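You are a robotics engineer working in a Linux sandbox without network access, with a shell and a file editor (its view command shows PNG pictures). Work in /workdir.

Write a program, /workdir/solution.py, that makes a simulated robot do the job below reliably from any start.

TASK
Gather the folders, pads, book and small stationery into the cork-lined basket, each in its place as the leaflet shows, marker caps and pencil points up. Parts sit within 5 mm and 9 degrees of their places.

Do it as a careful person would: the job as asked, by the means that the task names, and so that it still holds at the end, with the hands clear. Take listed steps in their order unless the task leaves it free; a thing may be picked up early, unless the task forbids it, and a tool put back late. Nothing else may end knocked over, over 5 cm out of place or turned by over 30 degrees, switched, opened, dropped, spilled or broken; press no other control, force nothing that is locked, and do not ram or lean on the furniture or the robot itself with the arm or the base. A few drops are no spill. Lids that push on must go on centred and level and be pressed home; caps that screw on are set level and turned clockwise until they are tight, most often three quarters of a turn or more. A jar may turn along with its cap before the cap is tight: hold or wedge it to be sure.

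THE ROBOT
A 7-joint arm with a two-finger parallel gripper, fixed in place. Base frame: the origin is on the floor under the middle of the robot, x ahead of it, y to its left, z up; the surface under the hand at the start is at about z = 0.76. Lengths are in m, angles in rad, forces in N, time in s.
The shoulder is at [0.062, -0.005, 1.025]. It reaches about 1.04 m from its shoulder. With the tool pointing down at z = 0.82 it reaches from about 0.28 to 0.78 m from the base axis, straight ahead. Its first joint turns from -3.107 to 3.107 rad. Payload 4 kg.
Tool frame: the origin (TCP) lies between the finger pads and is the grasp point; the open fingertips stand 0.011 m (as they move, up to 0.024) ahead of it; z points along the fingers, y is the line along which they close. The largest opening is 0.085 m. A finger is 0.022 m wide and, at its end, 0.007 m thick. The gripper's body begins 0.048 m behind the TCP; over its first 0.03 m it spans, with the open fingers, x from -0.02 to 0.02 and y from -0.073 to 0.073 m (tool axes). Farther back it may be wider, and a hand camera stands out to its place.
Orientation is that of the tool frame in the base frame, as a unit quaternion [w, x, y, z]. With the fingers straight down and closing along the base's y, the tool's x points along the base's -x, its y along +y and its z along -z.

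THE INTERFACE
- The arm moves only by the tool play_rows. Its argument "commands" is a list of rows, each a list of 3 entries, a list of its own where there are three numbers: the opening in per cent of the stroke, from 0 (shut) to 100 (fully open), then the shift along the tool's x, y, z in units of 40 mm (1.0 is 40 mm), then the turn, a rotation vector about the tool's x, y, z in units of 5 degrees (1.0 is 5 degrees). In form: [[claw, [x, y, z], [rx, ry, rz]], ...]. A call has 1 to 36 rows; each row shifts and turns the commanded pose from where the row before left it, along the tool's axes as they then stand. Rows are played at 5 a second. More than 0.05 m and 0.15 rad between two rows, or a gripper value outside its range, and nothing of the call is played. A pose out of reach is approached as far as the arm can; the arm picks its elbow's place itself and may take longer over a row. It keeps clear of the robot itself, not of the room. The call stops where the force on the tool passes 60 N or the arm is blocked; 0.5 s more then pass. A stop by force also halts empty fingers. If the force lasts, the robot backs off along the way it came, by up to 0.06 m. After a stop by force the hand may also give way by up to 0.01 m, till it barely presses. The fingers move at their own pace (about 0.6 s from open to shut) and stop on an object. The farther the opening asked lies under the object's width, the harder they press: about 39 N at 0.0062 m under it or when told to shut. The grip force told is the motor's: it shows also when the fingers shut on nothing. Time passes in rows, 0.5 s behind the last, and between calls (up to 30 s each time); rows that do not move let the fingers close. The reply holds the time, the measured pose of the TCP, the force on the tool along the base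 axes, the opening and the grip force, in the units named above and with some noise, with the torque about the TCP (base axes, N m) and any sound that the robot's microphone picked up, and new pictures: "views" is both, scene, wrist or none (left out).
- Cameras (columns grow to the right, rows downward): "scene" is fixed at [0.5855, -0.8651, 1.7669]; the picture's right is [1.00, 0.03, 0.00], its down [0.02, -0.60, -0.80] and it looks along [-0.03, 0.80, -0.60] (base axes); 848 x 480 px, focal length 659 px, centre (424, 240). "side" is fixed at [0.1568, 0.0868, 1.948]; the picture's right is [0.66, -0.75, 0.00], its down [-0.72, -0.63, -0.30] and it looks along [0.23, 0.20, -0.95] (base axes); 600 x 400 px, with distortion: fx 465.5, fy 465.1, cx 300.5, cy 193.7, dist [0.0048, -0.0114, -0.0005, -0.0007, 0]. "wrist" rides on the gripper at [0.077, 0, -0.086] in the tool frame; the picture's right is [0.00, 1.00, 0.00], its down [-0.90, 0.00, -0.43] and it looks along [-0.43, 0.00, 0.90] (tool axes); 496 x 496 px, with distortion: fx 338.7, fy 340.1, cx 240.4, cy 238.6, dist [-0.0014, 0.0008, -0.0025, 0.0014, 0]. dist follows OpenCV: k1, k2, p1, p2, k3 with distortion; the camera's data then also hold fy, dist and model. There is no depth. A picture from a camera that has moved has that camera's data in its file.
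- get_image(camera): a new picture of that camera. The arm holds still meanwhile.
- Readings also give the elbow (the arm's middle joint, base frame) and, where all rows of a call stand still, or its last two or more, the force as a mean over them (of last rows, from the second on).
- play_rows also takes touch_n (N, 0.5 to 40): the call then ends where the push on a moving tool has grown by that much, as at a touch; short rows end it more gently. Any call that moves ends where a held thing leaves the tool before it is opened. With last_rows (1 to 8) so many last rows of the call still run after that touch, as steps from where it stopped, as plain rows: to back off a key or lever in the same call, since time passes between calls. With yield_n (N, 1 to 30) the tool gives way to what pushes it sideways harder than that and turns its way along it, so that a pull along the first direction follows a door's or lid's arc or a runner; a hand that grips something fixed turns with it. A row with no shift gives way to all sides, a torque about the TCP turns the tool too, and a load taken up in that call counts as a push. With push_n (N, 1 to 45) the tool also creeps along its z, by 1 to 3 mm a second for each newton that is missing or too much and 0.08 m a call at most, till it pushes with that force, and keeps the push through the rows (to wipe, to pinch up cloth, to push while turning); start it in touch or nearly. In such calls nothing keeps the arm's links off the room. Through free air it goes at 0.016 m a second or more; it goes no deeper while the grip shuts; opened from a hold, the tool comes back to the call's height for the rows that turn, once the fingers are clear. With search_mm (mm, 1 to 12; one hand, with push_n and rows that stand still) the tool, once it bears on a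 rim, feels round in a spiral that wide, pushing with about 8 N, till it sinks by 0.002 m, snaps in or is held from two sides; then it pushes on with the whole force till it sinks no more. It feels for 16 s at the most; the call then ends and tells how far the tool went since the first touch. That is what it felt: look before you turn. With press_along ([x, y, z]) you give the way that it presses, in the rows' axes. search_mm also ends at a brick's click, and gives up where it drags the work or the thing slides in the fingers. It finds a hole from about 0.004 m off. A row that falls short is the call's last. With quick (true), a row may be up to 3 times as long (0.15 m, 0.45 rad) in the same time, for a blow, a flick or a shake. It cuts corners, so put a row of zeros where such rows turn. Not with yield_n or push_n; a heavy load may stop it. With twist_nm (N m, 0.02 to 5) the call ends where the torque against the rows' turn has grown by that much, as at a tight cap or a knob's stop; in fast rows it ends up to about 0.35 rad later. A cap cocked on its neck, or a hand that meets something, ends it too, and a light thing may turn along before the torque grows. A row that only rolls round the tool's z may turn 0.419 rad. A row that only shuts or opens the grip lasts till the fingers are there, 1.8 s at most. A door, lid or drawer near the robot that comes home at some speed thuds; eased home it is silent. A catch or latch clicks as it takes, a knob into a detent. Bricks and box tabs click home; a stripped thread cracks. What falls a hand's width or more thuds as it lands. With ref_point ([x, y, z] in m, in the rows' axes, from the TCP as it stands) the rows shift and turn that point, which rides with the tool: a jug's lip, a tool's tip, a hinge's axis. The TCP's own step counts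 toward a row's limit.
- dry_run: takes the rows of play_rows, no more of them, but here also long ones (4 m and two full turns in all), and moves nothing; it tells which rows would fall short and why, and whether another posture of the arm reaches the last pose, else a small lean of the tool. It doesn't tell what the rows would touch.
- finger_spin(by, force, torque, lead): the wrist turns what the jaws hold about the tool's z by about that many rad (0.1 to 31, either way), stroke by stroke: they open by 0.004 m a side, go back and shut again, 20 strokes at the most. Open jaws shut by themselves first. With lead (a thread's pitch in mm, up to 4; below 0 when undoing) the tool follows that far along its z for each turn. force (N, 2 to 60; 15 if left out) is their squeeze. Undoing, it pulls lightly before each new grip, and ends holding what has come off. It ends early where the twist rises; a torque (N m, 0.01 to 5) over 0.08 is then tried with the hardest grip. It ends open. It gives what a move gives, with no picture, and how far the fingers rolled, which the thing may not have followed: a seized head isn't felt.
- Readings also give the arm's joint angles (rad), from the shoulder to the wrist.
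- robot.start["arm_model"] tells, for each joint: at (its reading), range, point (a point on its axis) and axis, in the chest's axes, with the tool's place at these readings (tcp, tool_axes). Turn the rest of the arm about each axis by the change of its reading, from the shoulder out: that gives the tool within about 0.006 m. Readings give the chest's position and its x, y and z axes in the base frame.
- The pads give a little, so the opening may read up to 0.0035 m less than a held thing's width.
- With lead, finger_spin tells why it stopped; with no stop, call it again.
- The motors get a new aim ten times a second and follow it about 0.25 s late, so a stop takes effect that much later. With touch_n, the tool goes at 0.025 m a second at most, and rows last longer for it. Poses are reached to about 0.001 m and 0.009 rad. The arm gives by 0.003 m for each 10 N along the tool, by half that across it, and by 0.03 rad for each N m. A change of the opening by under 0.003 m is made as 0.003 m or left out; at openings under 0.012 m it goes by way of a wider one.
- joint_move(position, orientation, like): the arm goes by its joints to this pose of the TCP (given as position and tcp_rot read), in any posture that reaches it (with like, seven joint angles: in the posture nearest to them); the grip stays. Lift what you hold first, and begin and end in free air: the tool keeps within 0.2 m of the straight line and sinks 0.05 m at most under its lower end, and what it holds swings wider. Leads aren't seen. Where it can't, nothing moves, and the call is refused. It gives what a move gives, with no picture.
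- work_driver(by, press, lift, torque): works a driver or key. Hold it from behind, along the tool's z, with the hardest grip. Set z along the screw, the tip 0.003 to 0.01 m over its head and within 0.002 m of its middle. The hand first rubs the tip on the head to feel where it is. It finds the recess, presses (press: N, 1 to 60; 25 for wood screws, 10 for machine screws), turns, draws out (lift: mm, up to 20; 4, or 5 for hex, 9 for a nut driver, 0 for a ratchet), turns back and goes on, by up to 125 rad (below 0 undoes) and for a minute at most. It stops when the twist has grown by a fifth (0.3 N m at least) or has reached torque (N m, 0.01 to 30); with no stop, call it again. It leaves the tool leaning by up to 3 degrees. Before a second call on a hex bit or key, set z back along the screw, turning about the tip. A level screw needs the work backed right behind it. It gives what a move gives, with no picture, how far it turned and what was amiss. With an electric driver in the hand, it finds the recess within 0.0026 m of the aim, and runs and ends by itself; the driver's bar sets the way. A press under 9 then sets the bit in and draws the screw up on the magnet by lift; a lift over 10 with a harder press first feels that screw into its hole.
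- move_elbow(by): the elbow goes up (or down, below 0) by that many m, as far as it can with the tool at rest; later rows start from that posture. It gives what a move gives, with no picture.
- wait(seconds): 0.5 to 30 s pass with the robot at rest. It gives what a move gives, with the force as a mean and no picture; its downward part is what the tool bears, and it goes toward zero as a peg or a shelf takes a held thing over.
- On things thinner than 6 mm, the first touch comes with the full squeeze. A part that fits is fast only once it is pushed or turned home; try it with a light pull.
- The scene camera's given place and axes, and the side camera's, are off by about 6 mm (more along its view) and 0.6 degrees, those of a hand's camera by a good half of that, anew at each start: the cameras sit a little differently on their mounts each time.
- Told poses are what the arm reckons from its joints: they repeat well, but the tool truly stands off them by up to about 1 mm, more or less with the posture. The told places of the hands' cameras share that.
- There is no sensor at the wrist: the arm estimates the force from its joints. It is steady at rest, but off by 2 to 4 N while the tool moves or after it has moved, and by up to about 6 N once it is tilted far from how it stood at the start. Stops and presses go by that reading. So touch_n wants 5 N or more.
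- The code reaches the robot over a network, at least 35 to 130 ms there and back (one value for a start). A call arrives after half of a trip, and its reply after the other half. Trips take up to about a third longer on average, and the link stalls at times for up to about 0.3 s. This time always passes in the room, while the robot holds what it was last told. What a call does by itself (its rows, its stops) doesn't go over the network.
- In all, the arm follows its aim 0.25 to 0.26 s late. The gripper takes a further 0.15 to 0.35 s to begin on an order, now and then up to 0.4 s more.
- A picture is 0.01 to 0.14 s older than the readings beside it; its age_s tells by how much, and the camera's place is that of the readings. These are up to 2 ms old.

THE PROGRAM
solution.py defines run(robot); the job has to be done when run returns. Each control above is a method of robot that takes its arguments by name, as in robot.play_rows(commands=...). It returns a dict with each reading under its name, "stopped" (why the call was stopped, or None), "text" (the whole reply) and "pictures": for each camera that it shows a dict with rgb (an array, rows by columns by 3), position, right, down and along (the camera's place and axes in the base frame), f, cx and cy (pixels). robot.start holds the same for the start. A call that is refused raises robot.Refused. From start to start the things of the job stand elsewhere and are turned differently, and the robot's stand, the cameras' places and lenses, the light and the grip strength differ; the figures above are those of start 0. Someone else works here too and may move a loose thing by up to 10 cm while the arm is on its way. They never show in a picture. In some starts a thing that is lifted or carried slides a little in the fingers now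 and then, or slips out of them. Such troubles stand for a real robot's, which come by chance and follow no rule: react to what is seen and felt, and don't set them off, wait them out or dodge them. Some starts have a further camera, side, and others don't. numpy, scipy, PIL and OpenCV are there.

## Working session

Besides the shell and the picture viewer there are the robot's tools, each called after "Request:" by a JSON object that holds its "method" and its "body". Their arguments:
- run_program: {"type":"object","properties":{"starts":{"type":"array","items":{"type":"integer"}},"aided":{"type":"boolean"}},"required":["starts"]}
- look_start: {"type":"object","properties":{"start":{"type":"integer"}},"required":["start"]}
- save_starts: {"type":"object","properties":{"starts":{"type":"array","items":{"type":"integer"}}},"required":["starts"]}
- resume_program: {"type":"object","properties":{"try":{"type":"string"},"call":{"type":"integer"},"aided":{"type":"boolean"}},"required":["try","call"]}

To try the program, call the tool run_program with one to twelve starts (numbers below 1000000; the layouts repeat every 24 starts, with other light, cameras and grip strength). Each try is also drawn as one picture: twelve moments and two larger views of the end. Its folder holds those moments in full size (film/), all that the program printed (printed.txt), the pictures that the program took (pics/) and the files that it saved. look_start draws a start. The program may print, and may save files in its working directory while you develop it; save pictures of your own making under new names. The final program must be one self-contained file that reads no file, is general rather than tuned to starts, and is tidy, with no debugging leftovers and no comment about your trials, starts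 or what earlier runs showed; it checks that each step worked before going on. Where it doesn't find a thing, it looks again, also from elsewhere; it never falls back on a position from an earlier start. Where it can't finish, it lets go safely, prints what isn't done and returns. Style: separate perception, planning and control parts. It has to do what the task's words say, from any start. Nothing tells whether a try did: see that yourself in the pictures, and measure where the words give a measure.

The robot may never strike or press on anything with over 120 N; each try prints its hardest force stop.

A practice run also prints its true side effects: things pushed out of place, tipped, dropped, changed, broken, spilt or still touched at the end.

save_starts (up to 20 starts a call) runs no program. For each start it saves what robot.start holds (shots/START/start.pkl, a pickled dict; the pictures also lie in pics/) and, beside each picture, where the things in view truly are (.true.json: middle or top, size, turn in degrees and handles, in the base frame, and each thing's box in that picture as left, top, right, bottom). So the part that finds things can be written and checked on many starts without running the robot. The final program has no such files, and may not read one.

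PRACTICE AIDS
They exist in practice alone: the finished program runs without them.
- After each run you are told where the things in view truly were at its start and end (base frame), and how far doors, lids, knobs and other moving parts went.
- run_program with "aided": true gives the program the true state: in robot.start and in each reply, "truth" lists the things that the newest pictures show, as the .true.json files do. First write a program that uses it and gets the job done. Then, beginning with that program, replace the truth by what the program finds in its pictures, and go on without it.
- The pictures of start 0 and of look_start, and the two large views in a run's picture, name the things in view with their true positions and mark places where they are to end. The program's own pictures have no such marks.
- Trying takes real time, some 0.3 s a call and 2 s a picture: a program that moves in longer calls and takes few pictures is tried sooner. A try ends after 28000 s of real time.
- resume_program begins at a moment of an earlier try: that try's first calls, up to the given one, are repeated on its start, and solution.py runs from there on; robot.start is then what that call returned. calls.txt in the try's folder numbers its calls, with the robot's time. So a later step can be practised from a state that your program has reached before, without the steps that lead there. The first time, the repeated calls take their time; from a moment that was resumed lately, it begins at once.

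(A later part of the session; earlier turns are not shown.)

```bash
cd /workdir && cat dev/src/e_planning.py
```

```text
# ======================================================================================
# Planning
# ======================================================================================

ROOM = [
    Box.spanning((-1, 2), (-2, 2), (0, TABLE), "table"),
    Box.spanning((-0.02, 0.14), (-0.08, 0.08), (0, 1.12), "robot"),
    *MAST,
]
UNSEEN = Box.spanning((-1, 2), (-2, 2), (0, TABLE + 0.27), "unseen")  # as high as the tallest thing of the job
STAND_OFF = 0.075  # from where a part is looked at before it is grasped
HOVER = 0.012  # of a part's foot over the cork
RETREAT = 0.055
NARROW = 0.0125  # the least opening to which the fingers go directly
BERTH = 0.018  # kept round the hand and its load while the arm swings
COSTLY = 14  # a plan that costs more is worth a detour


@dataclass
class Grasp:
    tool: np.ndarray  # in the part's frame
    width: float
    cost: float
    short: float = 0.0  # how far the hand stops before it, to feel for the surface under the part

    @property
    def wide(self):
        return min(self.width + 0.014, FULL_OPENING)

    @property
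    def ajar(self):
        return max(self.width + 0.005, NARROW)


@dataclass
class Take:
    tool: np.ndarray  # in the part's frame, before the fingers close
    lift: float
    cost: float


@dataclass
class Spot:
    frame: np.ndarray  # the part's pose when it is let go, in the basket's frame
    rise: float  # how far above that it is held before it is lowered
    cost: float
    final: bool = True
    bow: float = 0.0  # how far the hand leans forward above a far spot, to keep the wrist within reach

    def raised(self, height):
        return shifted(self.frame, Z * height) @ turn(X * self.bow * height / self.rise)

    def withdrawn(self, grasp, length):
        """The tool's pose as it backs away from the part."""
        tool = self.frame @ grasp.tool @ pose(-Z * length)
        return pose(tool[:3, 3], rot(X * self.bow * length / RETREAT) @ tool[:3, :3])


@dataclass
class Plan:
    grasp: Grasp
    take: Take
    spot: Spot

    @property
    def cost(self):
        return self.grasp.cost + self.take.cost + self.spot.cost


def by_cost(options):
    return sorted(options, key=lambda option: option.cost)


def cheapest(options, extra_cost):
    """The best of the options once each one's extra cost is added; None if that is infinite for all."""
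    best, bound = None, np.inf
    for option in by_cost(options):
        if option.cost >= bound:
            break
        cost = option.cost + extra_cost(option)
        if cost < bound:
            best, bound = replace(option, cost=cost), cost
    return best


def tipped(towards, degrees, start=-Z):
    return start * np.cos(degrees * DEG) + towards * np.sin(degrees * DEG)


def make_grasp(tip, approach, camera_side, width, cost):
    """The grasp with the fingertips at a point, pointing one way, with the camera towards the given side."""
    across = unit(camera_side - approach * (approach @ camera_side))
    axes = np.array([across, np.cross(approach, across), approach]).T
    return Grasp(pose(tip - approach * fingertip(width), axes), width, cost)


def top_grasp(part, side, tilt, bite, width, cost, offset=0.0):
    approach = tipped(side, tilt)
    return make_grasp(X * offset + Z * (part.size[2] - bite / 2) + approach * bite / 2, approach, side, width, cost)


def flat_grasps(part):
    """By the top edge, if possible above the centre of mass, where gravity does not turn the part."""
    options = itertools.product((1, -1), range(-50, 51, 10), (0.024, 0.018, 0.013), (0, 0.04, -0.04, 0.08, -0.08))
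    for side, tilt, bite, offset in options:
        if abs(offset) < part.size[0] / 2 - 0.012:
            cost = abs(tilt - 5) / 15 + (0.024 - bite) * 300 + (side < 0) + abs(offset) * 100
            yield top_grasp(part, side * X, tilt, bite, part.size[1], cost, offset)


def sighting_grasps(part, grasp):
    """Grasps on a flat part that the hand can slide to from this one, with the camera out beyond the part's end."""
    side, end = np.sign(grasp.tool[0, 0]), part.size[0] / 2
    for tilt, bite in itertools.product(range(-30, 21, 10), (0.024, 0.018, 0.013)):
        centred = top_grasp(part, side * X, tilt, bite, grasp.width, abs(tilt) / 15 + (0.024 - bite) * 200)
        offset = side * (end + 0.03) - (centred.tool @ CAMERA_MOUNT)[0, 3]
        if abs(offset) < end - 0.024:
            yield replace(centred, tool=shifted(centred.tool, X * offset))


def pack_grasps(part):
    """By the blister's sides, in front of the card; or else across blister and card."""
    for side, tilt in itertools.product((-1, 1), range(15, 61, 5)):
        tip = Y * (0.005 - 0.011 * np.cos(tilt * DEG)) + Z * (part.depth + 0.003 + 0.011 * np.sin(tilt * DEG))
        yield make_grasp(tip, tipped(Y, tilt), side * Y, part.bodies[1].size[0], abs(tilt - 30) / 15 + (side > 0))
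    for end, side, tilt in itertools.product((-1, 1), (-1, 1), range(5, 66, 10)):
        tip, cost = X * end * 0.012 * min(1, tilt / 45) + Z * 0.042, 3 + abs(tilt - 45) / 25 + (side < 0)
        yield make_grasp(tip, tipped(-end * X, tilt), -side * end * X, part.size[1], cost)


def pen_grasps(part):
    """Across, with the camera over the end that goes up; on a bare surface with the fingertips alone, either way."""
    for tilt, (along, cost), bite in itertools.product(range(0, 36, 5), ((0.02, 0), (0.059, 2)), (7.5, 4.5)):
        approach = tipped(-Z, tilt, X)
        tip = part.middle + Z * along + approach * bite * MM
        yield make_grasp(tip, approach, Z, part.size[1], cost + abs(tilt - 25) / 10 + (7.5 - bite) * 1.5)
    for end, tilt, along in itertools.product((1, -1), (0, 10, -10, 20, -20), (0.02, 0, -0.02, 0.04, 0.059, -0.059)):
        bite = min(part.size[1] / 2, 4.5 * MM) - 0.011 * abs(np.sin(tilt * DEG))
        tip, cost = part.middle + Z * end * along + X * bite, 7 + abs(tilt) / 10 + abs(along - 0.02) * 20
        yield replace(make_grasp(tip, tipped(-end * Z, tilt, X), end * Z, part.size[1], cost), short=4 * MM)


def small_grasps(part):
    """From above, across the thickness or along the width; at a slant for a part that has fallen over."""
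    width, thickness, height = part.size
    ways = [(X, thickness, 0)] + ([(Y, width, 4)] if thickness < width < FULL_OPENING - 0.012 else [])
    for (axis, span, cost), side in itertools.product(ways, (1, -1) if part.turns == 1 else (1,)):
        for tilt, bite in itertools.product(range(-30, 31, 10), (0.025, 0.02, 0.016, 0.013)):
            if bite >= 0.02 or not cost:
                yield top_grasp(part, side * axis, tilt, bite, span, cost + abs(tilt) / 15 + (0.025 - bite) * 200)
        for tilt, bite in itertools.product((-69, -57, -45, 45, 57, 69), (2 * MM, -2 * MM)):
            approach = tipped(side * axis, tilt)
            tip = Z * (height - 0.014) + approach * bite
            yield make_grasp(tip, approach, side * axis, span, cost + 7 - bite * 500)


def grasps(part):
    """The ways to hold a part that keep it clear of the palm."""
    found = {"flat": flat_grasps, "pack": pack_grasps, "pen": pen_grasps, "small": small_grasps}[part.kind](part)
    bodies = Boxes(part.bodies)
    return [grasp for grasp in found if Boxes(hand_boxes(grasp.width)[12:]).gap_to(bodies, grasp.tool) > 3 * MM]


def spins(part):
    """The turns about its z that leave a part looking the same."""
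    return [turn(Z * angle) for angle in np.linspace(0, 2 * np.pi, part.turns or 24, endpoint=False)]


def takes(part, frame, grasp, lift):
    """The ways to get a grasp on a part that rests at a pose.

    The hand may lean sideways a little on a loose part: the part then turns to lie flat between the pads.
    """
    if not part.turns and frame[2, 2] < 0.9:
        down, rolls = frame[:3, :3].T @ -Z, np.array([0, 10, -10, 20, -20]) * DEG
        tool = turn(Z * np.arctan2(down[1], down[0])) @ grasp.tool @ pose(-Z * grasp.short)
        return [Take(turn(Z * roll) @ tool, lift, abs(roll) * 6) for roll in rolls]
    contact = pose(Z * (fingertip(grasp.width) - 5 * MM))
    rolls = np.array([0, 7, -7, 14, -14] if part.kind == "small" and part.turns else [0]) * DEG
    return [Take(spin @ grasp.tool @ contact @ turn(X * roll) @ inverse(contact), lift, abs(roll) * 20)
            for roll in rolls for spin in spins(part)]


def squared(frame):
    """The pose of a part in the rack once it is set upright in its slot; drawn out aslant, it may bind."""
    return upright(*carry(frame, Z * 0.015), yaw_of(frame)) @ pose(-Z * 0.015)


def seatings(part):
    """The spots in its pocket at which a part may be let go: seated, a little short, or leaning forward."""
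    found = []
    for short in np.array([0, 2, 4, 6, 9, 12, 15, 18]) * MM:
        if part.depth - short >= (0.005 if part.kind == "small" else 0.02):
            found.append((short * 200, pose(Z * short)))
            if part.kind == "flat":
                found.append((short * 200 + 0.4, pose(Z * short, rot(X * 0.5 * DEG))))
    if part.turns == 1 and part.kind != "flat":
        for lean, sunk in itertools.product(np.arange(4, 25, 2) * DEG, np.array([16, 13, 10, 8, 6.5, 5, 4]) * MM):
            fits = part.size[1] * np.cos(lean) + sunk * np.tan(lean) < part.mouth[3] - 2 * MM
            if fits and part.depth / 3 < sunk < part.depth:
                foot = Y * sunk * np.tan(lean) / 2 + Z * (part.depth - sunk + part.size[1] / 2 * np.sin(lean))
                found.append((lean / DEG / 6 + (part.depth - sunk) * 300, pose(foot, rot(X * lean))))
    spots = [Spot(part.seat @ end @ spin, HOVER + part.depth - end[2, 3], cost)
             for cost, end in found for spin in spins(part)]
    if part.kind == "flat":
        spots += [replace(spot, cost=spot.cost + bow / 2, bow=bow * DEG) for spot in spots[:6] for bow in (2.5, 5)]
    return spots


class Planner:
    """Chooses grasps and ways that keep the arm, the hand and its load clear of everything known."""

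    LIFTS = {"rack": 0.045, "pen rest": 0.03, None: 0.03}

    def __init__(self, kinematics, scene):
        self.kinematics, self.scene = kinematics, scene

    def obstacles(self, without=()):
        return Boxes(ROOM + self.scene.boxes(without) + ([UNSEEN] if self.scene.ground is None else []))

    def follow(self, poses, joints):
        """The joint angles at the end of a path of poses, or None if it leaves the arm's reach."""
        for tool in poses:
            joints = self.kinematics.solve(tool, joints) if joints is not None else None
        return joints

    def station_cost(self, tools, hand, obstacles):
        """What it costs to go through these poses, for narrow gaps and a strained arm; infinite if impossible."""
        room = Boxes.WIDE
        for tool in tools:
            room = min(room, hand.gap_to(obstacles, tool))
            if room < 0.5 * MM:
                return np.inf
        joints = self.kinematics.posture(tools[0])
        strain = 0
        for tool in tools:
            joints = self.follow([tool], joints)
            if joints is None:
                return np.inf
            room = min(room, self.kinematics.clearance(joints, obstacles) - 0.01)
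            strain = max(strain, self.kinematics.strain(joints))
        return np.inf if room < 0.5 * MM else strain + 8 * max(0, 1 - room / (5 * MM)) ** 2

    def best_take(self, part, frame, grasp, lift, obstacles):
        hand = Boxes(hand_boxes(grasp.wide))

        def cost(take):
            tool = frame @ take.tool
            backs = [tool @ pose(-Z * back) for back in (0, 0.02, 0.045, STAND_OFF)]
            return self.station_cost(backs + [shifted(tool, Z * lift / 2), shifted(tool, Z * lift)], hand, obstacles)

        return cheapest(takes(part, frame, grasp, lift), cost)

    def best_spot(self, grasp, spots, obstacles):
        hand = Boxes(hand_boxes(grasp.ajar))

        def cost(spot):
            tools = [spot.withdrawn(grasp, back) for back in (0, 0.02, RETREAT)]
            tools += [spot.raised(spot.rise / k) @ grasp.tool for k in (2, 1)]
            return self.station_cost(self.scene.at["basket"] @ np.array(tools), hand, obstacles)

        return cheapest(spots, cost)

    def plans(self, part, frame, candidates, spots):
        """Ways to take a part from a pose to one of the spots, the best first."""
        obstacles, found = self.obstacles(without=[part]), []
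        lift = self.LIFTS[self.scene.holder(part)]
        for grasp in by_cost(candidates):
            found = by_cost(found)
            while found and found[0].cost <= grasp.cost:
                yield found.pop(0)
            take = self.best_take(part, frame, grasp, lift, obstacles)
            spot = take and self.best_spot(grasp, spots, obstacles)
            if spot:
                found.append(Plan(grasp, take, spot))
        yield from by_cost(found)

    def detours(self, part):
        """Ways to put a part down where it can be taken better than where it is, at the cost of both legs."""
        if part.kind == "flat" or self.scene.holder(part) == "pen rest":
            return
        obstacles, frame = self.obstacles(without=[part]), self.scene.at[part]
        lift = self.LIFTS[self.scene.holder(part)]
        firsts = [grasp for grasp in by_cost(grasps(part)) if self.best_take(part, frame, grasp, lift, obstacles)]
        seated = [(grasp, self.best_spot(grasp, seatings(part), obstacles)) for grasp in grasps(part)]
        lasts = by_cost(replace(grasp, cost=grasp.cost + spot.cost) for grasp, spot in seated if spot)[:6]
        for parking in self.parkings(part) if firsts else []:
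            there = self.scene.at["basket"] @ parking.frame
            onward = ((grasp, self.best_take(part, there, grasp, self.LIFTS[None], obstacles)) for grasp in lasts)
            cost = next((grasp.cost + take.cost for grasp, take in onward if take and take.cost < 2), None)
            if cost is not None:
                yield from itertools.islice(self.plans(part, frame, firsts[:12], [replace(parking, cost=cost)]), 1)

    def parkings(self, part):
        """Spots where a part can be put down: its own place in its holder, or clear ones on the table."""
        scene, to_basket = self.scene, inverse(self.scene.at["basket"])
        if part.kind in ("flat", "pen"):
            home = to_basket @ scene.at[part.holder] @ part.home
            return [Spot(home @ spin, self.LIFTS[part.holder], 0, final=False) for spin in spins(part)]
        ticks = np.arange(-0.6, 0.6, 0.02)
        points = np.array([(x, y, TABLE) for x in ticks for y in ticks]) + scene.at["basket"][:3, 3] * [1, 1, 0]
        points = points[scene.ground.find_simplex(points[:, :2]) >= 0]
        gaps = Boxes(ROOM[1:] + scene.boxes(without=[part])).distances(points).min(1) - part.size[0] / 2
        chosen = []
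        for k in np.argsort(-gaps):
            if gaps[k] > 0.008 and all(np.linalg.norm(points[k] - other) > 0.035 for other in chosen):
                chosen.append(points[k])
        return [Spot(to_basket @ upright(*point, yaw), HOVER, rank / 10, final=False)
                for rank, point in enumerate(chosen[:15]) for yaw in np.arange(0, 360, 30) * DEG]

    def choose(self, part, tool, joints, opening):
        """The best plan for a part that has free ways from where the arm is; None if there is none."""
        frame = self.scene.at[part]

        def first_open(plans):
            for plan in itertools.islice(plans, 40):
                grasping = frame @ plan.take.tool
                lifted, hold = shifted(grasping, Z * plan.take.lift), inverse(plan.grasp.tool)
                there = self.routes(tool, joints, grasping @ pose(-Z * STAND_OFF), (opening, plan.grasp.wide))
                onward = self.routes(lifted, None, self.hover(plan.spot, hold), (plan.grasp.width,) * 2, part, hold)
                if any(there) and any(onward):
                    return plan
            return None

        direct = first_open(self.plans(part, frame, grasps(part), seatings(part)))
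        if direct and direct.cost < COSTLY:
            return direct
        detour = first_open(self.detours(part))
        return detour if detour and (not direct or detour.cost < direct.cost) else direct

    def hover(self, spot, hold, lowered=0.0):
        """The tool's pose with the held part over a spot."""
        return self.scene.at["basket"] @ spot.raised(spot.rise - lowered) @ inverse(hold)

    def standing(self, part, grasp):
        """A pose on the cork before its slot at which a held flat part can stand, and a sighting grasp there."""
        hand, obstacles = Boxes(hand_boxes(grasp.ajar)), self.obstacles(without=[part])
        slots = [other.mouth for other in STEPS if other.kind == "flat" and other.mouth[1] <= part.mouth[1]]
        for _, middle, _, breadth in slots:
            frame = self.scene.at["basket"] @ pose((part.mouth[0], middle - breadth / 2 - 8 * MM, 0))
            if Boxes(part.bodies).gap_to(obstacles, shifted(frame, Z * HOVER)) < MM:
                break
            tools = [shifted(frame @ grasp.tool, Z * 2 * HOVER), frame @ grasp.tool]
            sighting = cheapest(sighting_grasps(part, grasp),
                                lambda other: self.station_cost(tools + [frame @ other.tool], hand, obstacles))
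            if sighting:
                return frame, sighting
        return None, None

    def nudge(self, part):
        """The tool's pose with one fingertip on a leaning part's top, and the shift that sets the part upright.

        The farther a part leans, the farther its foot has slid the other way, and the top must get over the foot.
        """
        seat, top = self.scene.seat(part), carry(self.scene.at[part], Z * part.size[2])
        lean = self.scene.lean(part, self.scene.at[part])
        back = -lean - unit(lean) * max(0, np.linalg.norm(lean) - 6 * MM) / 2
        options = []
        for heading, tilt, aside in itertools.product(range(90, 450, 180 if part.kind == "flat" else 45),
                                                      (0, 8, -8, 16, -16, 24, -24), (0, -3, 3, -6, 6, -8, 8)):
            side = seat[:3, :3] @ rot(Z * heading * DEG) @ X
            touch = make_grasp(top, tipped(side, tilt), side, NARROW, abs(tilt) / 8 + abs(aside) / 3)
            options.append(replace(touch, tool=touch.tool @ pose((aside * MM, NARROW / 2 + 3.5 * MM, 0))))
        hand, obstacles = Boxes(hand_boxes(NARROW)), self.obstacles(without=[part])
        stops = (-MM * Z, back - MM * Z, back + 0.025 * Z, 0.025 * Z)
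        best = cheapest(options, lambda o: self.station_cost([shifted(o.tool, by) for by in stops], hand, obstacles))
        return (best.tool, back) if best else None

    def routes(self, start, joints, goal, openings, part=None, hold=None):
        """Ways to a pose, the lowest first: straight up, across by the joints, straight down.

        Each is the pose at which to leave off rising, and the postures of the way across, at whose end the
        fingers change from one opening to the other. In the last ways one joint moves before or after the rest.
        """
        if self.follow([start], joints) is None and (eased := self.kinematics.posture(start)) is not None:
            joints = eased
        goal_joints = self.kinematics.posture(goal)
        if joints is None or goal_joints is None:
            return
        load = [body.at(hold) for body in part.bodies] if part else []
        leaving, arriving = (Boxes(hand_boxes(opening) + load) for opening in openings)
        obstacles = self.obstacles(without=[part])
        for height in TABLE + np.array([0, 0.09, 0.13, 0.18, 0.22, 0.245, 0.265, 0.3, 0.36]):
            ends = [list(itertools.islice(tops, 2)) for tops in (
                self.raised(start, joints, leaving, height, obstacles),
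                self.unflipped(self.raised(goal, goal_joints, arriving, height, obstacles), goal))]
            for (top, first), (_, last) in itertools.product(*ends):
                if self.is_free(first, last, leaving, obstacles):
                    yield top, [first, last]
                    break
        for (top, first), (_, last), alone in itertools.product(*ends, np.eye(7, dtype=bool)[[1, 0, 2, 6, 4]]):
            for corner in (np.where(alone, last, first), np.where(alone, first, last)):
                if self.is_free(first, corner, leaving, obstacles) and self.is_free(corner, last, leaving, obstacles):
                    yield top, [first, corner, last]

    def is_free(self, first, last, moving, obstacles):
        return all(moving.gap_to(obstacles, self.kinematics.forward(joints)) > BERTH
                   and self.kinematics.clearance(joints, obstacles) > BERTH
                   for joints in np.linspace(first, last, int(np.abs(last - first).max() / 0.04) + 2))

    def raised(self, tool, joints, moving, height, obstacles):
        """Poses and joints after rising till all is above a height; drawn in or out, or tipped, where need be."""
        if moving.lowest(tool) >= height:
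            yield tool, joints
            return
        least = min(moving.gap_to(obstacles, tool) - 0.5 * MM, 3 * MM)
        farthest = max(0.72, self.kinematics.stretch(tool))
        inwards = unit((self.kinematics.shoulder - tool[:3, 3]) * [1, 1, 0])
        edgewise = unit(np.cross(tool[:3, 1], Z))
        edgewise *= np.sign(edgewise @ inwards)
        reaches = (0.05, 0.1, 0.15, 0.22, 0.3) if self.kinematics.stretch(tool) > 0.45 else (-0.06, -0.12)
        pulls = [0 * Z] + [way * reach for reach in reaches for way in (inwards, edgewise)]
        for tip, pull in itertools.product(np.array([0, 12, 24]) * DEG, pulls):
            top = pose(tool[:3, 3] + pull, rot(np.cross(Z, edgewise) * tip) @ tool[:3, :3])
            top = shifted(top, Z * (height - moving.lowest(top)))
            if self.kinematics.stretch(top) < farthest and moving.gap_to(obstacles, top) > BERTH:
                path = subdivide(tool, top, 0.02, 0.1)
                if all(moving.gap_to(obstacles, step) > least for step in path):
                    last = self.follow(path, joints)
                    if last is not None:
                        yield top, last

    def unflipped(self, tops, goal):
        """The poses and joints over a goal, with an upturned wrist put right where the way down allows it."""
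        for top, joints in tops:
            if abs(joints[4]) > self.kinematics.UPTURNED_WRIST:
                joints = self.kinematics.posture(top)
                if self.follow(subdivide(top, goal, 0.02, 0.1), joints) is None:
                    continue
            yield top, joints

    def refuge(self, tool):
        """An easy pose high over the table, on the side where the tool is."""
        heading = rot(Z * np.clip(np.arctan2(tool[1, 3], tool[0, 3]), -0.9, 0.6))
        return pose(heading @ X * 0.5 + Z * (TABLE + 0.52), heading @ rot(Y * -25 * DEG) @ TOOL_DOWN)

    def outlooks(self, target, distance, heading=None, tilt=0):
        """Tool poses from which the camera looks at a point, the nearest to what was asked first."""
        heading = np.arctan2(target[1], target[0]) if heading is None else heading
        options = itertools.product((1, 1.2, 0.85, 1.45), (0, -12, 12, -25, -38), (0, 30, -30, 70, -70))
        hand, obstacles = Boxes(hand_boxes(FULL_OPENING)), self.obstacles()
        for scale, more, aside in sorted(options, key=lambda o: abs(o[0] - 1) * 4 + abs(o[1]) / 15 + abs(o[2]) / 40):
            side = rot(Z * (heading + aside * DEG)) @ X
            along, right = tipped(-side, tilt + more), np.cross(side, Z)
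            camera = pose(target - along * distance * scale, np.array([right, np.cross(along, right), along]).T)
            tool = camera @ inverse(CAMERA_MOUNT)
            if hand.gap_to(obstacles, tool) > 0.02 and self.kinematics.posture(tool) is not None:
                yield tool
```

```bash
cd /workdir && cat dev/src/d1_views.py dev/src/d2_fits.py; head -30 dev/src/a_geometry.py
```

```text
# ======================================================================================
# Perception: pictures, outlines and fits
# ======================================================================================


class View:
    """One picture of the wrist camera, with what the hand hides in it."""

    def __init__(self, picture, opening, mount_error=np.eye(4), gains=(1, 1, 1)):
        axes = np.array([picture["right"], picture["down"], picture["along"]]).T
        self.told = pose(picture["position"], Rotation.from_matrix(axes).as_matrix())
        self.tool = self.told @ inverse(CAMERA_MOUNT)
        self.focal = np.array([picture["f"], picture.get("fy", picture["f"])])
        self.centre = np.array([picture["cx"], picture["cy"]])
        self.distortion = np.array(picture.get("dist", np.zeros(5)), float)
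        self.raw = np.asarray(picture["rgb"], np.float32)
        self.opening = opening
        self.adjust(mount_error, gains)

    def adjust(self, mount_error, gains):
        """Takes in what is known of the camera's mount and of its colour cast."""
        self.frame = self.told @ mount_error
        self.eye = self.frame[:3, 3]
        self.rgb = self.raw * np.float32(gains)
        self.maps = {}
        self.free = np.zeros(self.raw.shape[:2], np.uint8)
        self.free[3:-3, 3:-3] = 1
        self.leave_out(box.at(self.tool) for box in hand_boxes(self.opening)[:13])

    def leave_out(self, boxes):
        """Disregards these boxes and what lies behind them."""
        for box in boxes:
            corners = self.project(box.grown(1.2 * MM).corners())
            cv2.fillConvexPoly(self.free, cv2.convexHull(np.round(corners).astype(np.int32)), 0)

    def project(self, points):
        """Pixels of points; those behind the camera fall far outside."""
        local = carry(inverse(self.frame), points)
        depth = np.maximum(local[..., 2], 0.1 * np.hypot(local[..., 0], local[..., 1]) + 1e-9)
        x, y = local[..., 0] / depth, local[..., 1] / depth
        square = x * x + y * y
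        k1, k2, p1, p2 = np.multiply.outer(self.distortion[:4], square < 2)
        gain = 1 + square * (k1 + square * k2)
        bent = np.stack([x * gain + 2 * p1 * x * y + p2 * (square + 2 * x * x),
                         y * gain + 2 * p2 * x * y + p1 * (square + 2 * y * y)], axis=-1)
        return bent * self.focal + self.centre

    def rays(self, pixels):
        """Rays of pixels in the camera's frame, at unit depth."""
        matrix = np.array([[self.focal[0], 0, self.centre[0]], [0, self.focal[1], self.centre[1]], [0, 0, 1]])
        flat = cv2.undistortPoints(np.reshape(pixels, (-1, 1, 2)).astype(float), matrix, self.distortion)
        return np.c_[flat.reshape(-1, 2), np.ones(len(flat))]

    def sample(self, image, pixels, smooth=cv2.INTER_LINEAR):
        """An image's values at pixels (an array of rows of them); zero outside."""
        pixels = np.asarray(pixels, np.float32)
        return cv2.remap(image, pixels[..., 0], pixels[..., 1], smooth)

    def shows(self, pixels):
        return self.sample(self.free, pixels[None], cv2.INTER_NEAREST)[0] > 0

    def likeness(self, colour):
        """How well each pixel agrees with a colour, from 0 to 1."""
        if colour == RELIEF and colour not in self.maps:
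            light = np.log(cv2.GaussianBlur(self.rgb, (0, 0), 0.8).sum(2) + 40)
            self.maps[colour] = np.clip((light - cv2.GaussianBlur(light, (0, 0), 10)) / 0.15, -1, 1)
        if colour not in self.maps:
            if "hsv" not in self.maps:
                self.maps["hsv"] = cv2.cvtColor(cv2.GaussianBlur(self.rgb, (0, 0), 0.7) / 255, cv2.COLOR_RGB2HSV)
            self.maps[colour] = COLOURS[colour].likeness(self.maps["hsv"]).astype(np.float32)
        return self.maps[colour]


@dataclass
class Sighting:
    """Edges of a shape as one view shows them: for each point, the line that it must lie on."""

    view: View
    points: np.ndarray
    lines: np.ndarray
    weights: np.ndarray
    expected: int

    def misses(self, frame, camera=None):
        """How far, in pixels, the points lie off their lines when the shape is at that pose."""
        local = carry(inverse(self.view.frame if camera is None else camera) @ frame, self.points)
        return self.view.focal[0] * np.sum(self.lines * local, axis=1) / local[:, 2]


def visible_outline(view, shape, frame, hiders):
    eye = carry(inverse(frame), view.eye)
    spacing = np.clip(5 * np.linalg.norm(eye - Z * 0.05) / view.focal[0], 2 * MM, 6 * MM)
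    outline = shape.outline(eye, spacing)
    seen = outline.at(frame)
    pixels = view.project(seen.points)
    share = np.linalg.norm(view.project(seen.points + spacing * seen.tangents) - pixels, axis=1) / 3.5
    keep = view.shows(pixels) & (np.diff(np.floor(np.r_[0, np.cumsum(np.minimum(share, 1))] + 0.5)) > 0)
    for box in hiders:
        keep &= ~box.blocks(view.eye, seen.points + 1 * MM * seen.normals)
    return outline.only(keep)


def find_edges(view, shape, frame, reach, hiders=(), leniency=0.0):
    """Searches across the shape's outline, up to so many pixels, for where the picture has its edges.

    The leniency is what an edge counts that has not the expected colour inside.
    """
    outline = visible_outline(view, shape, frame, hiders)
    if len(outline.points) < 3:
        return Sighting(view, np.zeros((0, 3)), np.zeros((0, 3)), np.zeros(0), 0)
    seen = outline.at(frame)
    pixels = view.project(seen.points)
    along = unit(view.project(seen.points + 1e-4 * seen.tangents) - pixels)
    across = np.c_[along[:, 1], -along[:, 0]]
    across *= np.sign(np.sum((view.project(seen.points + 1e-4 * seen.normals) - pixels) * across, axis=1))[:, None]

    steps = np.arange(-np.ceil(reach) - 3, np.ceil(reach) + 3.01, 0.5)
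    track = pixels[:, None] + across[:, None] * steps[:, None]
    profile = np.mean([view.sample(view.rgb, track + k * along[:, None], cv2.INTER_CUBIC) for k in (-1, 0, 1)], axis=0)
    fall = profile[:, 4:-6] - profile[:, 6:-4]
    change = np.linalg.norm(fall, axis=2)
    fitting = np.ones((len(pixels), len(steps) - 12))
    for colour in set(outline.colours):
        rows = outline.colours == colour
        if colour == RELIEF:
            change[rows] = np.maximum(fall[rows].sum(2), 0) / np.sqrt(3)
        else:
            like = view.sample(view.likeness(colour), track[rows])
            inside = np.maximum(np.maximum(like[:, 1:-11], like[:, 3:-9]), like[:, 5:-7])
            fitting[rows] = np.maximum(inside, leniency) * (1 - 0.7 * np.minimum(like[:, 9:-3], like[:, 11:-1]))
    before, here, after = change[:, :-2], change[:, 1:-1], change[:, 2:]
    offsets = steps[6:-6] + 0.25 * (before - after) / np.minimum(before - 2 * here + after, -1e-6)
    clear = view.sample(view.free, track[:, 6:-6], cv2.INTER_NEAREST) > 0
    merit = ((here >= before) & (here > after) & (here > 5) & clear) * fitting * here / (here + 10)
    best = np.arange(len(pixels)), np.argmax(merit * np.exp(-0.4 * (steps[6:-6] / reach) ** 2), axis=1)
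    good = merit[best] > 0.1
    if not good.any():
        return Sighting(view, np.zeros((0, 3)), np.zeros((0, 3)), np.zeros(0), len(good))
    found = (pixels + across * offsets[best][:, None])[good]
    lines = np.cross(view.rays(found), view.rays(found + along[good]))
    lines /= np.linalg.norm(lines[:, :2], axis=1, keepdims=True)
    return Sighting(view, outline.points[good], lines, np.minimum(2 * merit[best][good], 1), len(good))


@dataclass
class Fit:
    frame: np.ndarray
    support: float  # the share of the outline in sight that lies on edges of the picture
    count: int  # how many points of the outline were in sight

    def holds(self, support=0.55, count=15):
        return self.support >= support and self.count >= count

    def merit(self):
        return self.support * min(1, self.count / 40)


def solve_robustly(misses, weights, freedom, tolerance, step):
    """Gauss-Newton on pixel misses, against a prior of zero with the given spreads."""
    freedom = np.asarray(freedom, float)
    weights = weights * min(1, 60 / max(weights.sum(), 1)) / 0.5**2
    for round_ in range(6):
        now = misses(step)
        slopes = np.array([misses(step + 1e-6 * axis) - now for axis in np.eye(len(step))]).T / 1e-6
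        trust = weights / (1 + (now / (tolerance * max(1, 3 - round_))) ** 2) ** 2
        normal = slopes.T @ (slopes * trust[:, None]) + np.diag(freedom**-2)
        step = step - np.linalg.solve(normal, slopes.T @ (trust * now) + step / freedom**2)
    return step


def fit_shape(shape, guess, views, freedom, hiders=(), reaches=(8, 4, 2), pivot=np.eye(4), leniency=0.0):
    """Moves a shape from its guessed pose until its outline lies on the edges of the views.

    The freedom gives the spreads of shift and turn along the axes of the pivot, a pose in the shape's frame.
    """
    frame, back = guess, inverse(pivot)
    for reach in reaches:
        sightings = [find_edges(view, shape, frame, reach, hiders, leniency) for view in views]
        offset = back @ inverse(guess) @ frame @ pivot
        start = np.r_[offset[:3, 3], rotvec(offset)]

        def misses(step):
            return np.concatenate([s.misses(guess @ pivot @ twist(step) @ back) for s in sightings])

        weights = np.concatenate([s.weights for s in sightings])
        step = solve_robustly(misses, weights, freedom, max(0.7, reach / 4), start)
        frame = guess @ pivot @ twist(step) @ back
    count = sum(s.expected for s in sightings)
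    return Fit(frame, np.sum(weights * np.exp(-0.5 * (misses(step) / 1.0) ** 2)) / max(count, 1), count)


def scan(views, marks, centre, reach, yaws, step=3 * MM, keep=3):
    """The best upright poses, within reach of a centre, for marks: (colour, weight, points in the thing's frame)."""
    radius = max(np.linalg.norm(points[:, :2], axis=1).max() for _, _, points in marks)
    cells, border = int(reach / step), int(radius / step) + 2
    ticks = np.arange(-cells - border, cells + border + 1) * step
    grid = np.stack(np.meshgrid(centre[0] + ticks, centre[1] + ticks, indexing="ij"), axis=-1)
    layers = {}

    def layer(colour, level):
        if (colour, level) not in layers:
            points = np.dstack([grid, np.full(grid.shape[:2], centre[2] + level * 4 * MM)])
            total, seen = 0, 0
            for view in views:
                pixels = view.project(points)
                free = view.sample(view.free, pixels, cv2.INTER_NEAREST).astype(np.float32)
                total, seen = total + free * view.sample(view.likeness(colour), pixels), seen + free
            layers[colour, level] = total / (seen + 0.3)
        return layers[colour, level]

    size = 2 * cells + 1
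    scores = np.zeros((len(yaws), size, size), np.float32)
    for score, yaw in zip(scores, yaws):
        for colour, weight, points in marks:
            places = np.round(points @ rot(Z * yaw).T / [step, step, 4 * MM]).astype(int) + [border, border, 0]
            part = np.zeros_like(score)
            for i, j, level in places:
                part += layer(colour, level)[i:i + size, j:j + size]
            score += weight / len(points) * part
    best = []
    for _ in range(keep):
        k, i, j = np.unravel_index(np.argmax(scores), scores.shape)
        best.append((float(scores[k, i, j]), upright(*grid[i + border, j + border], centre[2], yaws[k])))
        alike = np.abs(wrap(np.asarray(yaws) - yaws[k])) < 30 * DEG
        scores[alike, max(0, i - 4):i + 5, max(0, j - 4):j + 5] = -np.inf
    return best


"""Fills the cork-lined basket with the stationery, step by step as its leaflet shows.

Parts: geometry helpers, what is known of the things, perception, planning, control, the job.
Poses are 4x4 matrices in the base frame; lengths are in metres, angles in radians.
"""
import contextlib
import itertools
from dataclasses import dataclass, field, replace

import cv2
import numpy as np
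from scipy.spatial import ConvexHull, Delaunay
from scipy.spatial.transform import Rotation

# ======================================================================================
# Geometry
# ======================================================================================

MM = 0.001
DEG = np.pi / 180
X, Y, Z = np.eye(3)


def unit(v):
    v = np.asarray(v, float)
    return v / np.maximum(np.linalg.norm(v, axis=-1, keepdims=True), 1e-12)


def rot(vector):
    """Rotation matrix of a rotation vector."""
```

```bash
cd /workdir && cat dev/src/d3_scene.py
```

```text
# ======================================================================================
# Perception: where the things are
# ======================================================================================

ON_TABLE = (0.01, 0.01, 1e-4, 1e-4, 1e-4, 0.15)
ASKEW = (0.01, 0.01, 0.003, 0.05, 0.05, 0.15)
ALL_ROUND = np.arange(0, 360, 2) * DEG
MOST_LEAN = 6.5 * MM  # at a part's top; its middle is then some 3.5 mm from its place


class Scene:
    """What is known of the things' poses, by fixture name or by part."""

    def __init__(self):
        self.at = {}
        self.placed = set()
        self.ground = None  # the stretch of table on which the things were found

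    def seat(self, part):
        return self.at["basket"] @ part.seat

    def put_in(self, part):
        self.at[part] = self.seat(part)
        self.placed.add(part)

    def lean(self, part, frame):
        """How far the top of a part at this pose is from over its pocket; along a slot does not count."""
        seat = self.seat(part)
        offset = carry(inverse(seat) @ frame, Z * part.size[2])
        return seat[:3, :3] @ (offset * [part.kind != "flat", 1, 0])

    def leans(self, part, frame, strictness=1.0):
        return part.kind in ("flat", "pen") and np.linalg.norm(self.lean(part, frame)) > MOST_LEAN * strictness

    def move(self, thing, frame):
        """Notes a thing's new pose; what stands in it goes along."""
        for part in self.members(thing):
            self.at[part] = frame @ inverse(self.at[thing]) @ self.at[part]
        self.at[thing] = frame

    def members(self, fixture):
        if fixture == "basket":
            return [part for part in STEPS if part in self.placed]
        return [part for part in STEPS if self.holder(part) == fixture]

    def holder(self, part):
        """The rack or the pen rest, if the part is in its place there."""
        if part in self.at and part.holder in self.at:
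            home = self.at[part.holder] @ part.home
            offset = carry(self.at[part], part.middle) - carry(home, part.middle)
            if np.linalg.norm(offset) < 0.03 and abs(offset[2]) < 5 * MM:
                return part.holder
        return None

    def boxes_of(self, thing):
        return [box.at(self.at[thing]) for box in (FIXTURES[thing] if thing in FIXTURES else thing.bodies)]

    def boxes(self, without=()):
        return [box for thing in self.at if thing not in without for box in self.boxes_of(thing)]

    def doubles(self, part):
        """The boxes of the other parts that look just like this one."""
        alike = [other for other in PENCILS if part in PENCILS and other is not part and other in self.at]
        return [other.bodies[0].grown(3 * MM).at(self.at[other]) for other in alike]

    def hiders(self, without=()):
        """The boxes that may hide a thing from the camera."""
        return [box for box in self.boxes(without) if box.name != "rail"]


def points_inside(piece):
    corners = piece.corners[np.linspace(0, len(piece.corners) - 1, 12).astype(int)]
    middle = piece.corners.mean(0)
    return np.vstack([middle + share * (corners - middle) for share in (0.3, 0.7)])


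def points_round(low, high, height, count=6):
    """Points on a level rectangle."""
    xs, ys = np.linspace(low[0], high[0], count), np.linspace(low[1], high[1], count)
    return np.array([(x, y, height) for x in xs for y in ys if x in xs[[0, -1]] or y in ys[[0, -1]]])


def colour_marks(part, frame):
    """Marks for a part's colours, and against the same colours before and behind it."""
    marks = []
    for piece in part.shape.pieces:
        inside = points_inside(piece)
        if part in RACKED:  # only their tops can be seen
            inside[:, 2] = np.maximum(inside[:, 2], part.size[2] - (0.03 if piece.colour != "white" else 0))
        inside = carry(frame, inside)
        beside = np.vstack([inside[::2] + Y * 0.016, inside[1::2] - Y * 0.016])
        marks += [(piece.colour, 1, inside), (piece.colour, -0.7, beside)]
    return marks


def best_of(fits):
    return max(fits, key=Fit.merit, default=Fit(np.eye(4), 0, 0))


def best_fit(shape, guesses, views, freedom, hiders=lambda guess: (), reaches=(8, 4, 2), **options):
    return best_of(fit_shape(shape, guess, views, freedom, hiders(guess), reaches, **options) for guess in guesses)


def search_basket(scene, views, centre, reach, yaws=ALL_ROUND):
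    """Finds the basket by the pattern of the pockets in its cork, and by what stands in it."""
    patterns = [Pattern([], [], BASKET.borders)]
    for kinds in (("flat",), ("pack", "small"), ("pen",)):
        empty = [part for part in STEPS if part.kind in kinds and part not in scene.placed]
        patterns += [pockets(empty)] if empty else []
    marks = []
    for pattern in patterns:
        edges = pattern.outline(None, 0.02)
        marks += [(RELIEF, side, edges.points - side * 4 * MM * edges.normals) for side in (1, -1)]
    for part in scene.placed:
        marks += [(colour, weight / 4, points) for colour, weight, points in colour_marks(part, part.seat)]
    guesses = [frame for _, frame in scan(views, marks, np.r_[centre[:2], CORK_TOP], reach, yaws, keep=6)]

    def contents(guess):
        return [body.at(guess @ part.seat).grown(2 * MM) for part in scene.placed for body in part.bodies]

    freedom = (0.01, 0.01, 0.0005 if scene.placed else 0.005, 0.002, 0.002, 0.05)
    return best_fit(BASKET, guesses, views, freedom, contents)


def calibrate(scene, views, basket):
    """The error of the camera's mount, from views of the basket; also gives the basket's pose."""
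    step, basket = np.zeros(12), upright(*basket[:2, 3], CORK_TOP, yaw_of(basket))
    apparent = [search_basket(scene, [view], basket[:3, 3], 0.05, yaws_from(basket, -6, 6, 1)).frame for view in views]
    for reach, tolerance in ((3, 10), (5, 1.25), (2, 0.7), (2, 0.7)):
        sightings = [find_edges(view, BASKET, frame, reach) for view, frame in zip(views, apparent)]

        def misses(trial):
            frame, mount = basket @ twist(trial[6:]), twist(trial[:6])
            return np.concatenate([s.misses(frame, s.view.told @ mount) for s in sightings])

        weights = np.concatenate([s.weights for s in sightings])
        freedom = [0.03] * 3 + [0.06] * 3 + [0.05, 0.05, 0.0003, 0.001, 0.001, 0.1]
        step = solve_robustly(misses, weights, freedom, tolerance, step)
        apparent = [basket @ twist(step[6:])] * len(views)
        for view in views:
            view.adjust(twist(step[:6]), (1, 1, 1))
    support = np.sum(np.abs(misses(step)) < 1) / max(1, sum(s.expected for s in sightings))
    return twist(step[:6]), Fit(basket @ twist(step[6:]), support, len(weights))


def colour_gains(views, basket):
    """Factors for red, green and blue that give the cork its usual colour."""
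    edges = Pattern(BASKET.rectangles).outline(None, 0.01)
    cork = carry(basket, edges.points - 4 * MM * edges.normals)
    samples = []
    for view in views:
        pixels = view.project(cork)
        samples.append(view.sample(view.raw, pixels[None])[0][view.shows(pixels)])
    return CORK_RGB / np.median(np.vstack(samples), axis=0)


def fit_holder(fixture, parts, views, guesses):
    """Fits the rack or the pen rest by the parts that are still in it."""
    def members(guess):
        bodies = [body.grown(-0.4 * MM).at(guess @ part.home) for part in parts for body in part.bodies]
        return bodies + [FIXTURES["rack"][0].at(guess)] if fixture == "rack" else []

    return best_fit(Assembly((part.shape, part.home) for part in parts), guesses, views, ON_TABLE, members)


def search_holder(fixture, parts, views, centre, reach, yaws):
    """Finds the rack or the pen rest; where it is along its parts shows least, so that is tried out last."""
    marks = [mark for part in parts for mark in colour_marks(part, part.home)]
    guesses = [frame for _, frame in scan(views, marks, np.r_[centre[:2], TABLE], reach, yaws, keep=4)]
    rough = fit_holder(fixture, parts, views, guesses).frame
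    return fit_holder(fixture, parts, views, [rough @ pose(X * shift) for shift in np.arange(-28, 29, 7) * MM])


def search_leaflet(views, centre, reach, yaws):
    def border(inset):
        sheet = points_round((-0.21 + inset, inset), (0.21 - inset, 0.3 - inset), 0, 9)
        return carry(LEAFLET_LEAN, sheet[:, [0, 2, 1]])

    marks = [("paper", 1, border(6 * MM)), ("paper", -1, border(-10 * MM))]
    guesses = [frame for _, frame in scan(views, marks, np.r_[centre[:2], TABLE], reach, yaws, step=6 * MM)]
    return best_fit(LEAFLET, guesses, views, (0.02, 0.02, 0.003, 0.02, 1e-4, 0.1), reaches=(14, 8, 4, 3))


def search_part(scene, part, views, centre, reach, rest=np.eye(4), level=TABLE):
    """Finds a part that rests in the given way on a level surface."""
    piece = max(part.shape.pieces, key=lambda p: np.ptp(p.corners, axis=0).prod())
    corners = carry(rest, piece.corners)
    low, high, top = corners.min(0) - 7 * MM, corners.max(0) + 7 * MM, corners[:, 2].max()
    telling = part.shape.pieces if part.kind == "pen" else [piece]
    marks = [(p.colour, 1, carry(rest, points_inside(p))) for p in telling]
    marks.append((piece.colour, -1, points_round(low, high, top * 0.8)))
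    if piece.colour == "orange":  # much like the table, but brighter
        lid, ring = points_round(low / 4, high / 4, top, 3), points_round(low, high, top)
        marks += [(key, sign, points) for key in ("bright orange", RELIEF) for sign, points in ((1, lid), (-1, ring))]
    if rest[2, 2] < 0.9:
        yaws = np.arange(0, 360, 4) * DEG
    else:
        yaws = np.arange(0, 360 / max(part.turns, 2), 10) * DEG if part.turns else [0.0]
    others, bodies = Boxes(scene.boxes(without=[part, "pen rest"])), Boxes(part.bodies)
    places = [frame @ rest for _, frame in scan(views, marks, np.r_[centre[:2], level], reach, yaws, keep=8)]
    guesses = [frame for frame in places if bodies.gap_to(others, frame) > -4 * MM][:4]
    if part in STAPLERS and rest[2, 2] > 0.9:
        guesses += [frame @ turn(Z * np.pi) for frame in guesses]
    fits = [best_fit(part.shape, guesses, views, freedom, lambda guess: scene.hiders([part]), pivot=inverse(rest))
            for freedom in ([ON_TABLE, ASKEW] if part in PENS else [ON_TABLE])]
    return fits[-1] if fits[-1].support > fits[0].support + 0.1 else fits[0]


def search_dropped(scene, part, views, centre):
    """Finds a part that may have been moved or may have fallen, standing or lying."""
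    lying = [pose(Z * part.size[1] / 2) @ turn(X * side * np.pi / 2) @ pose(-part.middle) for side in (1, -1)]
    rests = {"flat": [], "pen": lying[:1]}.get(part.kind, [np.eye(4)] + lying[:2 if part.turns == 1 else 1])
    levels = [TABLE]
    for fixture, level in (("basket", CORK_TOP), ("pen rest", TABLE + 0.015), ("rack", TABLE + 0.035)):
        if fixture in scene.at and Boxes(scene.boxes_of(fixture)).distances(np.array([centre])).min() < 0.06:
            levels.append(level)
    fits = [search_part(scene, part, views, centre, 0.2, rest, level) for rest in rests for level in levels]
    return best_of(fits)


def track_basket(scene, views):
    """The basket's pose, if the views show it about where it was."""
    hiders = [box.grown(1.5 * MM) for box in scene.hiders(without=["basket"])]
    return fit_shape(BASKET, scene.at["basket"], views, (0.003, 0.003, 1e-5, 1e-5, 1e-5, 0.01), hiders, (6, 3, 2))


def track_part(scene, part, views, spin=0 * Z):
    """A part's pose, if the views show it about where it was, but for a given turn."""
    frame, pivot = scene.at[part] @ turn(spin), np.eye(4)
    if scene.holder(part) == "rack":
        freedom = (0.0005, 0.001, 0.0003, 2 * DEG, 1e-4, 0.03)
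    elif frame[2, 2] < 0.9:
        freedom, pivot = ON_TABLE, pose(part.middle, frame[:3, :3].T)
    else:
        freedom = (0.005, 0.005, 0.0003, 1e-4, 1e-4, 0.1 if part.turns else 1e-4)
    return fit_shape(part.shape, frame, views, freedom, scene.hiders([part]), (14, 7, 3, 2), pivot, 0.3)


def track_seated(scene, part, views):
    """The pose of a part in its pocket, where a slender one may lean."""
    pivot, leans = pose(Z * part.depth / 2), [0 * Z]
    freedom = (0.0015, 0.0015, 0.0005, 0.01, 0.01, 0.03 if part.turns else 1e-4)
    if part.kind == "flat":
        leans += [X * lean * DEG for lean in (-4, -2, 2, 4)]
        freedom = (0.0015, 0.0007, 0.0003, 0.03, 0.002, 0.01)
    elif part.kind == "pen":
        leans += [rot(Z * heading * DEG) @ X * 4 * DEG for heading in range(0, 360, 45)]
        freedom = (0.001, 0.001, 0.0003, 0.03, 0.03, 1e-4)
    guesses = [scene.seat(part) @ pivot @ turn(lean) @ inverse(pivot) for lean in leans]
    hiders = scene.hiders([part])
    fits = [fit_shape(part.shape, guess, views, freedom, hiders, (10, 5, 2), pivot, 0.3) for guess in guesses]
    return best_of(fit for fit in fits if np.linalg.norm(scene.lean(part, fit.frame)) < 0.02)


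def shows_seated(part, fit):
    """An empty pocket lends the outline of a small part more support than that of a slender one."""
    return fit.holds(0.6 if part.kind == "small" else 0.42)


def slide_of(part, view, frame):
    """How far a folder or pad that stands on the cork is from this pose, along its width, seen from over its end.

    A pad's foot shows against the cork. The papers in a folder look dark grey from above and pale from the end.
    """
    end, outward = np.sign(carry(inverse(frame), view.eye)[0]), np.arange(-45, 30, 0.25) * MM
    width, height = PAPERS if part in FOLDERS else (part.size[0], 0)
    lines = [np.outer(end * (width / 2 + outward), X) + [0, aside * MM, height] for aside in (-0.4, 0, 0.4)]
    rgb = view.sample(view.rgb, view.project(carry(frame, np.array(lines)))).mean(0) + 1

    def around(values, before, after):
        return np.convolve(values, np.repeat([after, 0, before], [9, 1, 9]), "valid")

    if part in FOLDERS:
        grey = np.clip(5 * (rgb.min(1) + 20) / (rgb.max(1) + 20) - 2.6, 0, 1)
        step = around(np.log(rgb.sum(1) + 60), -1, 1) * around(grey, 1, 1) ** 3
    else:
        step = around(np.maximum(0.2 - np.linalg.norm(unit(rgb) - unit(CORK_RGB), axis=1), 0), -1, 1)
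    return end * outward[9 + np.argmax(step)]


def facing(views, point, count=2):
    """The views that have a point nearest to their middle."""
    return sorted(views, key=lambda view: np.linalg.norm(view.project(point) - view.centre))[:count]
```

```bash
cd /workdir && cat > dev/tidy.py <<'EOF'
import ast,re,collections
src=open('/workdir/solution.py').read();tree=ast.parse(src)
words=collections.Counter(re.findall(r'[A-Za-z_]\w*',src))
for n in ast.walk(tree):
    if isinstance(n,(ast.FunctionDef,ast.ClassDef)) and words[n.name]<2 and not n.name.startswith('__'): print('unused def',n.name)
    if isinstance(n,ast.Name) and isinstance(n.ctx,ast.Store) and words[n.id]<2: print('unused name',n.id,n.lineno)
    if isinstance(n,ast.Attribute) and isinstance(n.ctx,ast.Store) and words[n.attr]<2: print('unused attr',n.attr)
    if isinstance(n,ast.alias) and words[(n.asname or n.name).split('.')[0]]<2: print('unused import',n.name)
    if isinstance(n,ast.FunctionDef):
        loads={m.id for m in ast.walk(n) if isinstance(m,ast.Name) and isinstance(m.ctx,ast.Load)}
        for a in n.args.args:
            if a.arg not in loads and a.arg!='self': print('unused arg',n.name,a.arg)
        for m in ast.walk(n):
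            if isinstance(m,ast.Name) and isinstance(m.ctx,ast.Store) and m.id not in loads and m.id!='_': print('unused local',n.name,m.id)
for i,l in enumerate(src.split('\n'),1):
    if len(l)>120 or l!=l.rstrip() or re.search(r'DEV|trace\(|fault\(|truth|open\(|start \d|trial[s ]|Recorder',l): print(i,l[:130])
EOF
python3 dev/tidy.py; grep -n "#" solution.py | grep -v "# ====" | cut -c1-170
```

```text
unused arg outline eye
1494         def first_open(plans):
1504         direct = first_open(self.plans(part, frame, grasps(part), seatings(part)))
1507         detour = first_open(self.detours(part))
16:# Geometry
150:    WIDE = 0.03  # wider gaps all read as this
182:# The robot's shape and kinematics
187:TOOL_DOWN = np.diag([1.0, -1.0, -1.0])  # fingers down, the camera towards +x
234:    UPTURNED_WRIST = 1.9  # the robot finds no way by its joints to postures with the fifth one farther round
335:# Shapes and colours
361:    "glossy green": Colour((52, 150), (0.3, 1), (0.14, 2)),  # mirrors the cork when seen lengthwise
363:    "dull teal": Colour((110, 190), (0.18, 1), (0.15, 2)),  # thin edges that blur with what lies beside them
377:RELIEF = "relief"  # in place of a colour: brighter than what lies beside it
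501:# The things of the job
507:PAPERS = np.array([297, 211]) * MM  # in a folder
521:    mouth: np.ndarray  # middle, then width and breadth, or diameter
524:    home: np.ndarray = None  # where it stands in the rack or lies on the pen rest
525:    turns: int = 1  # in how many turns about z it looks the same
613:STEPS = [  # in the leaflet's order
668:# Perception: pictures, outlines and fits
814:    support: float  # the share of the outline in sight that lies on edges of the picture
815:    count: int  # how many points of the outline were in sight
896:# Perception: where the things are
902:MOST_LEAN = 6.5 * MM  # at a part's top; its middle is then some 3.5 mm from its place
911:        self.ground = None  # the stretch of table on which the things were found
982:        if part in RACKED:  # only their tops can be seen
1086:    if piece.colour == "orange":  # much like the table, but brighter
1181:# Planning
1189:UNSEEN = Box.spanning((-1, 2), (-2, 2), (0, TABLE + 0.27), "unseen")  # as high as the tallest thing of the job
1190:STAND_OFF = 0.075  # from where a part is looked at before it is grasped
1191:HOVER = 0.012  # of a part's foot over the cork
1193:NARROW = 0.0125  # the least opening to which the fingers go directly
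1194:BERTH = 0.018  # kept round the hand and its load while the arm swings
1195:COSTLY = 14  # a plan that costs more is worth a detour
1200:    tool: np.ndarray  # in the part's frame
1203:    short: float = 0.0  # how far the hand stops before it, to feel for the surface under the part
1216:    tool: np.ndarray  # in the part's frame, before the fingers close
1223:    frame: np.ndarray  # the part's pose when it is let go, in the basket's frame
1224:    rise: float  # how far above that it is held before it is lowered
1227:    bow: float = 0.0  # how far the hand leans forward above a far spot, to keep the wrist within reach
1631:# Control
1634:TOUCH = 8.0  # newtons
1654:    STEADY, GENTLE, CREEP = (0.025, 0.075), (0.007, 0.03), (0.0015, 0.01)  # length and angle of a row
1769:        self.load = self.hold = None  # the part in the hand, and its pose in the tool frame
1834:    SURVEY = [(-0.38, 0.02), (-0.12, -0.18), (0.17, -0.18), (0.44, -0.15), (0.38, 0.1)]  # in the basket's frame
2004:    NEAR = 0.035  # from where the last look is taken before a grasp
2220:# The job
2240:        self.troubles = {}  # for each part that is amiss, what went wrong last
```

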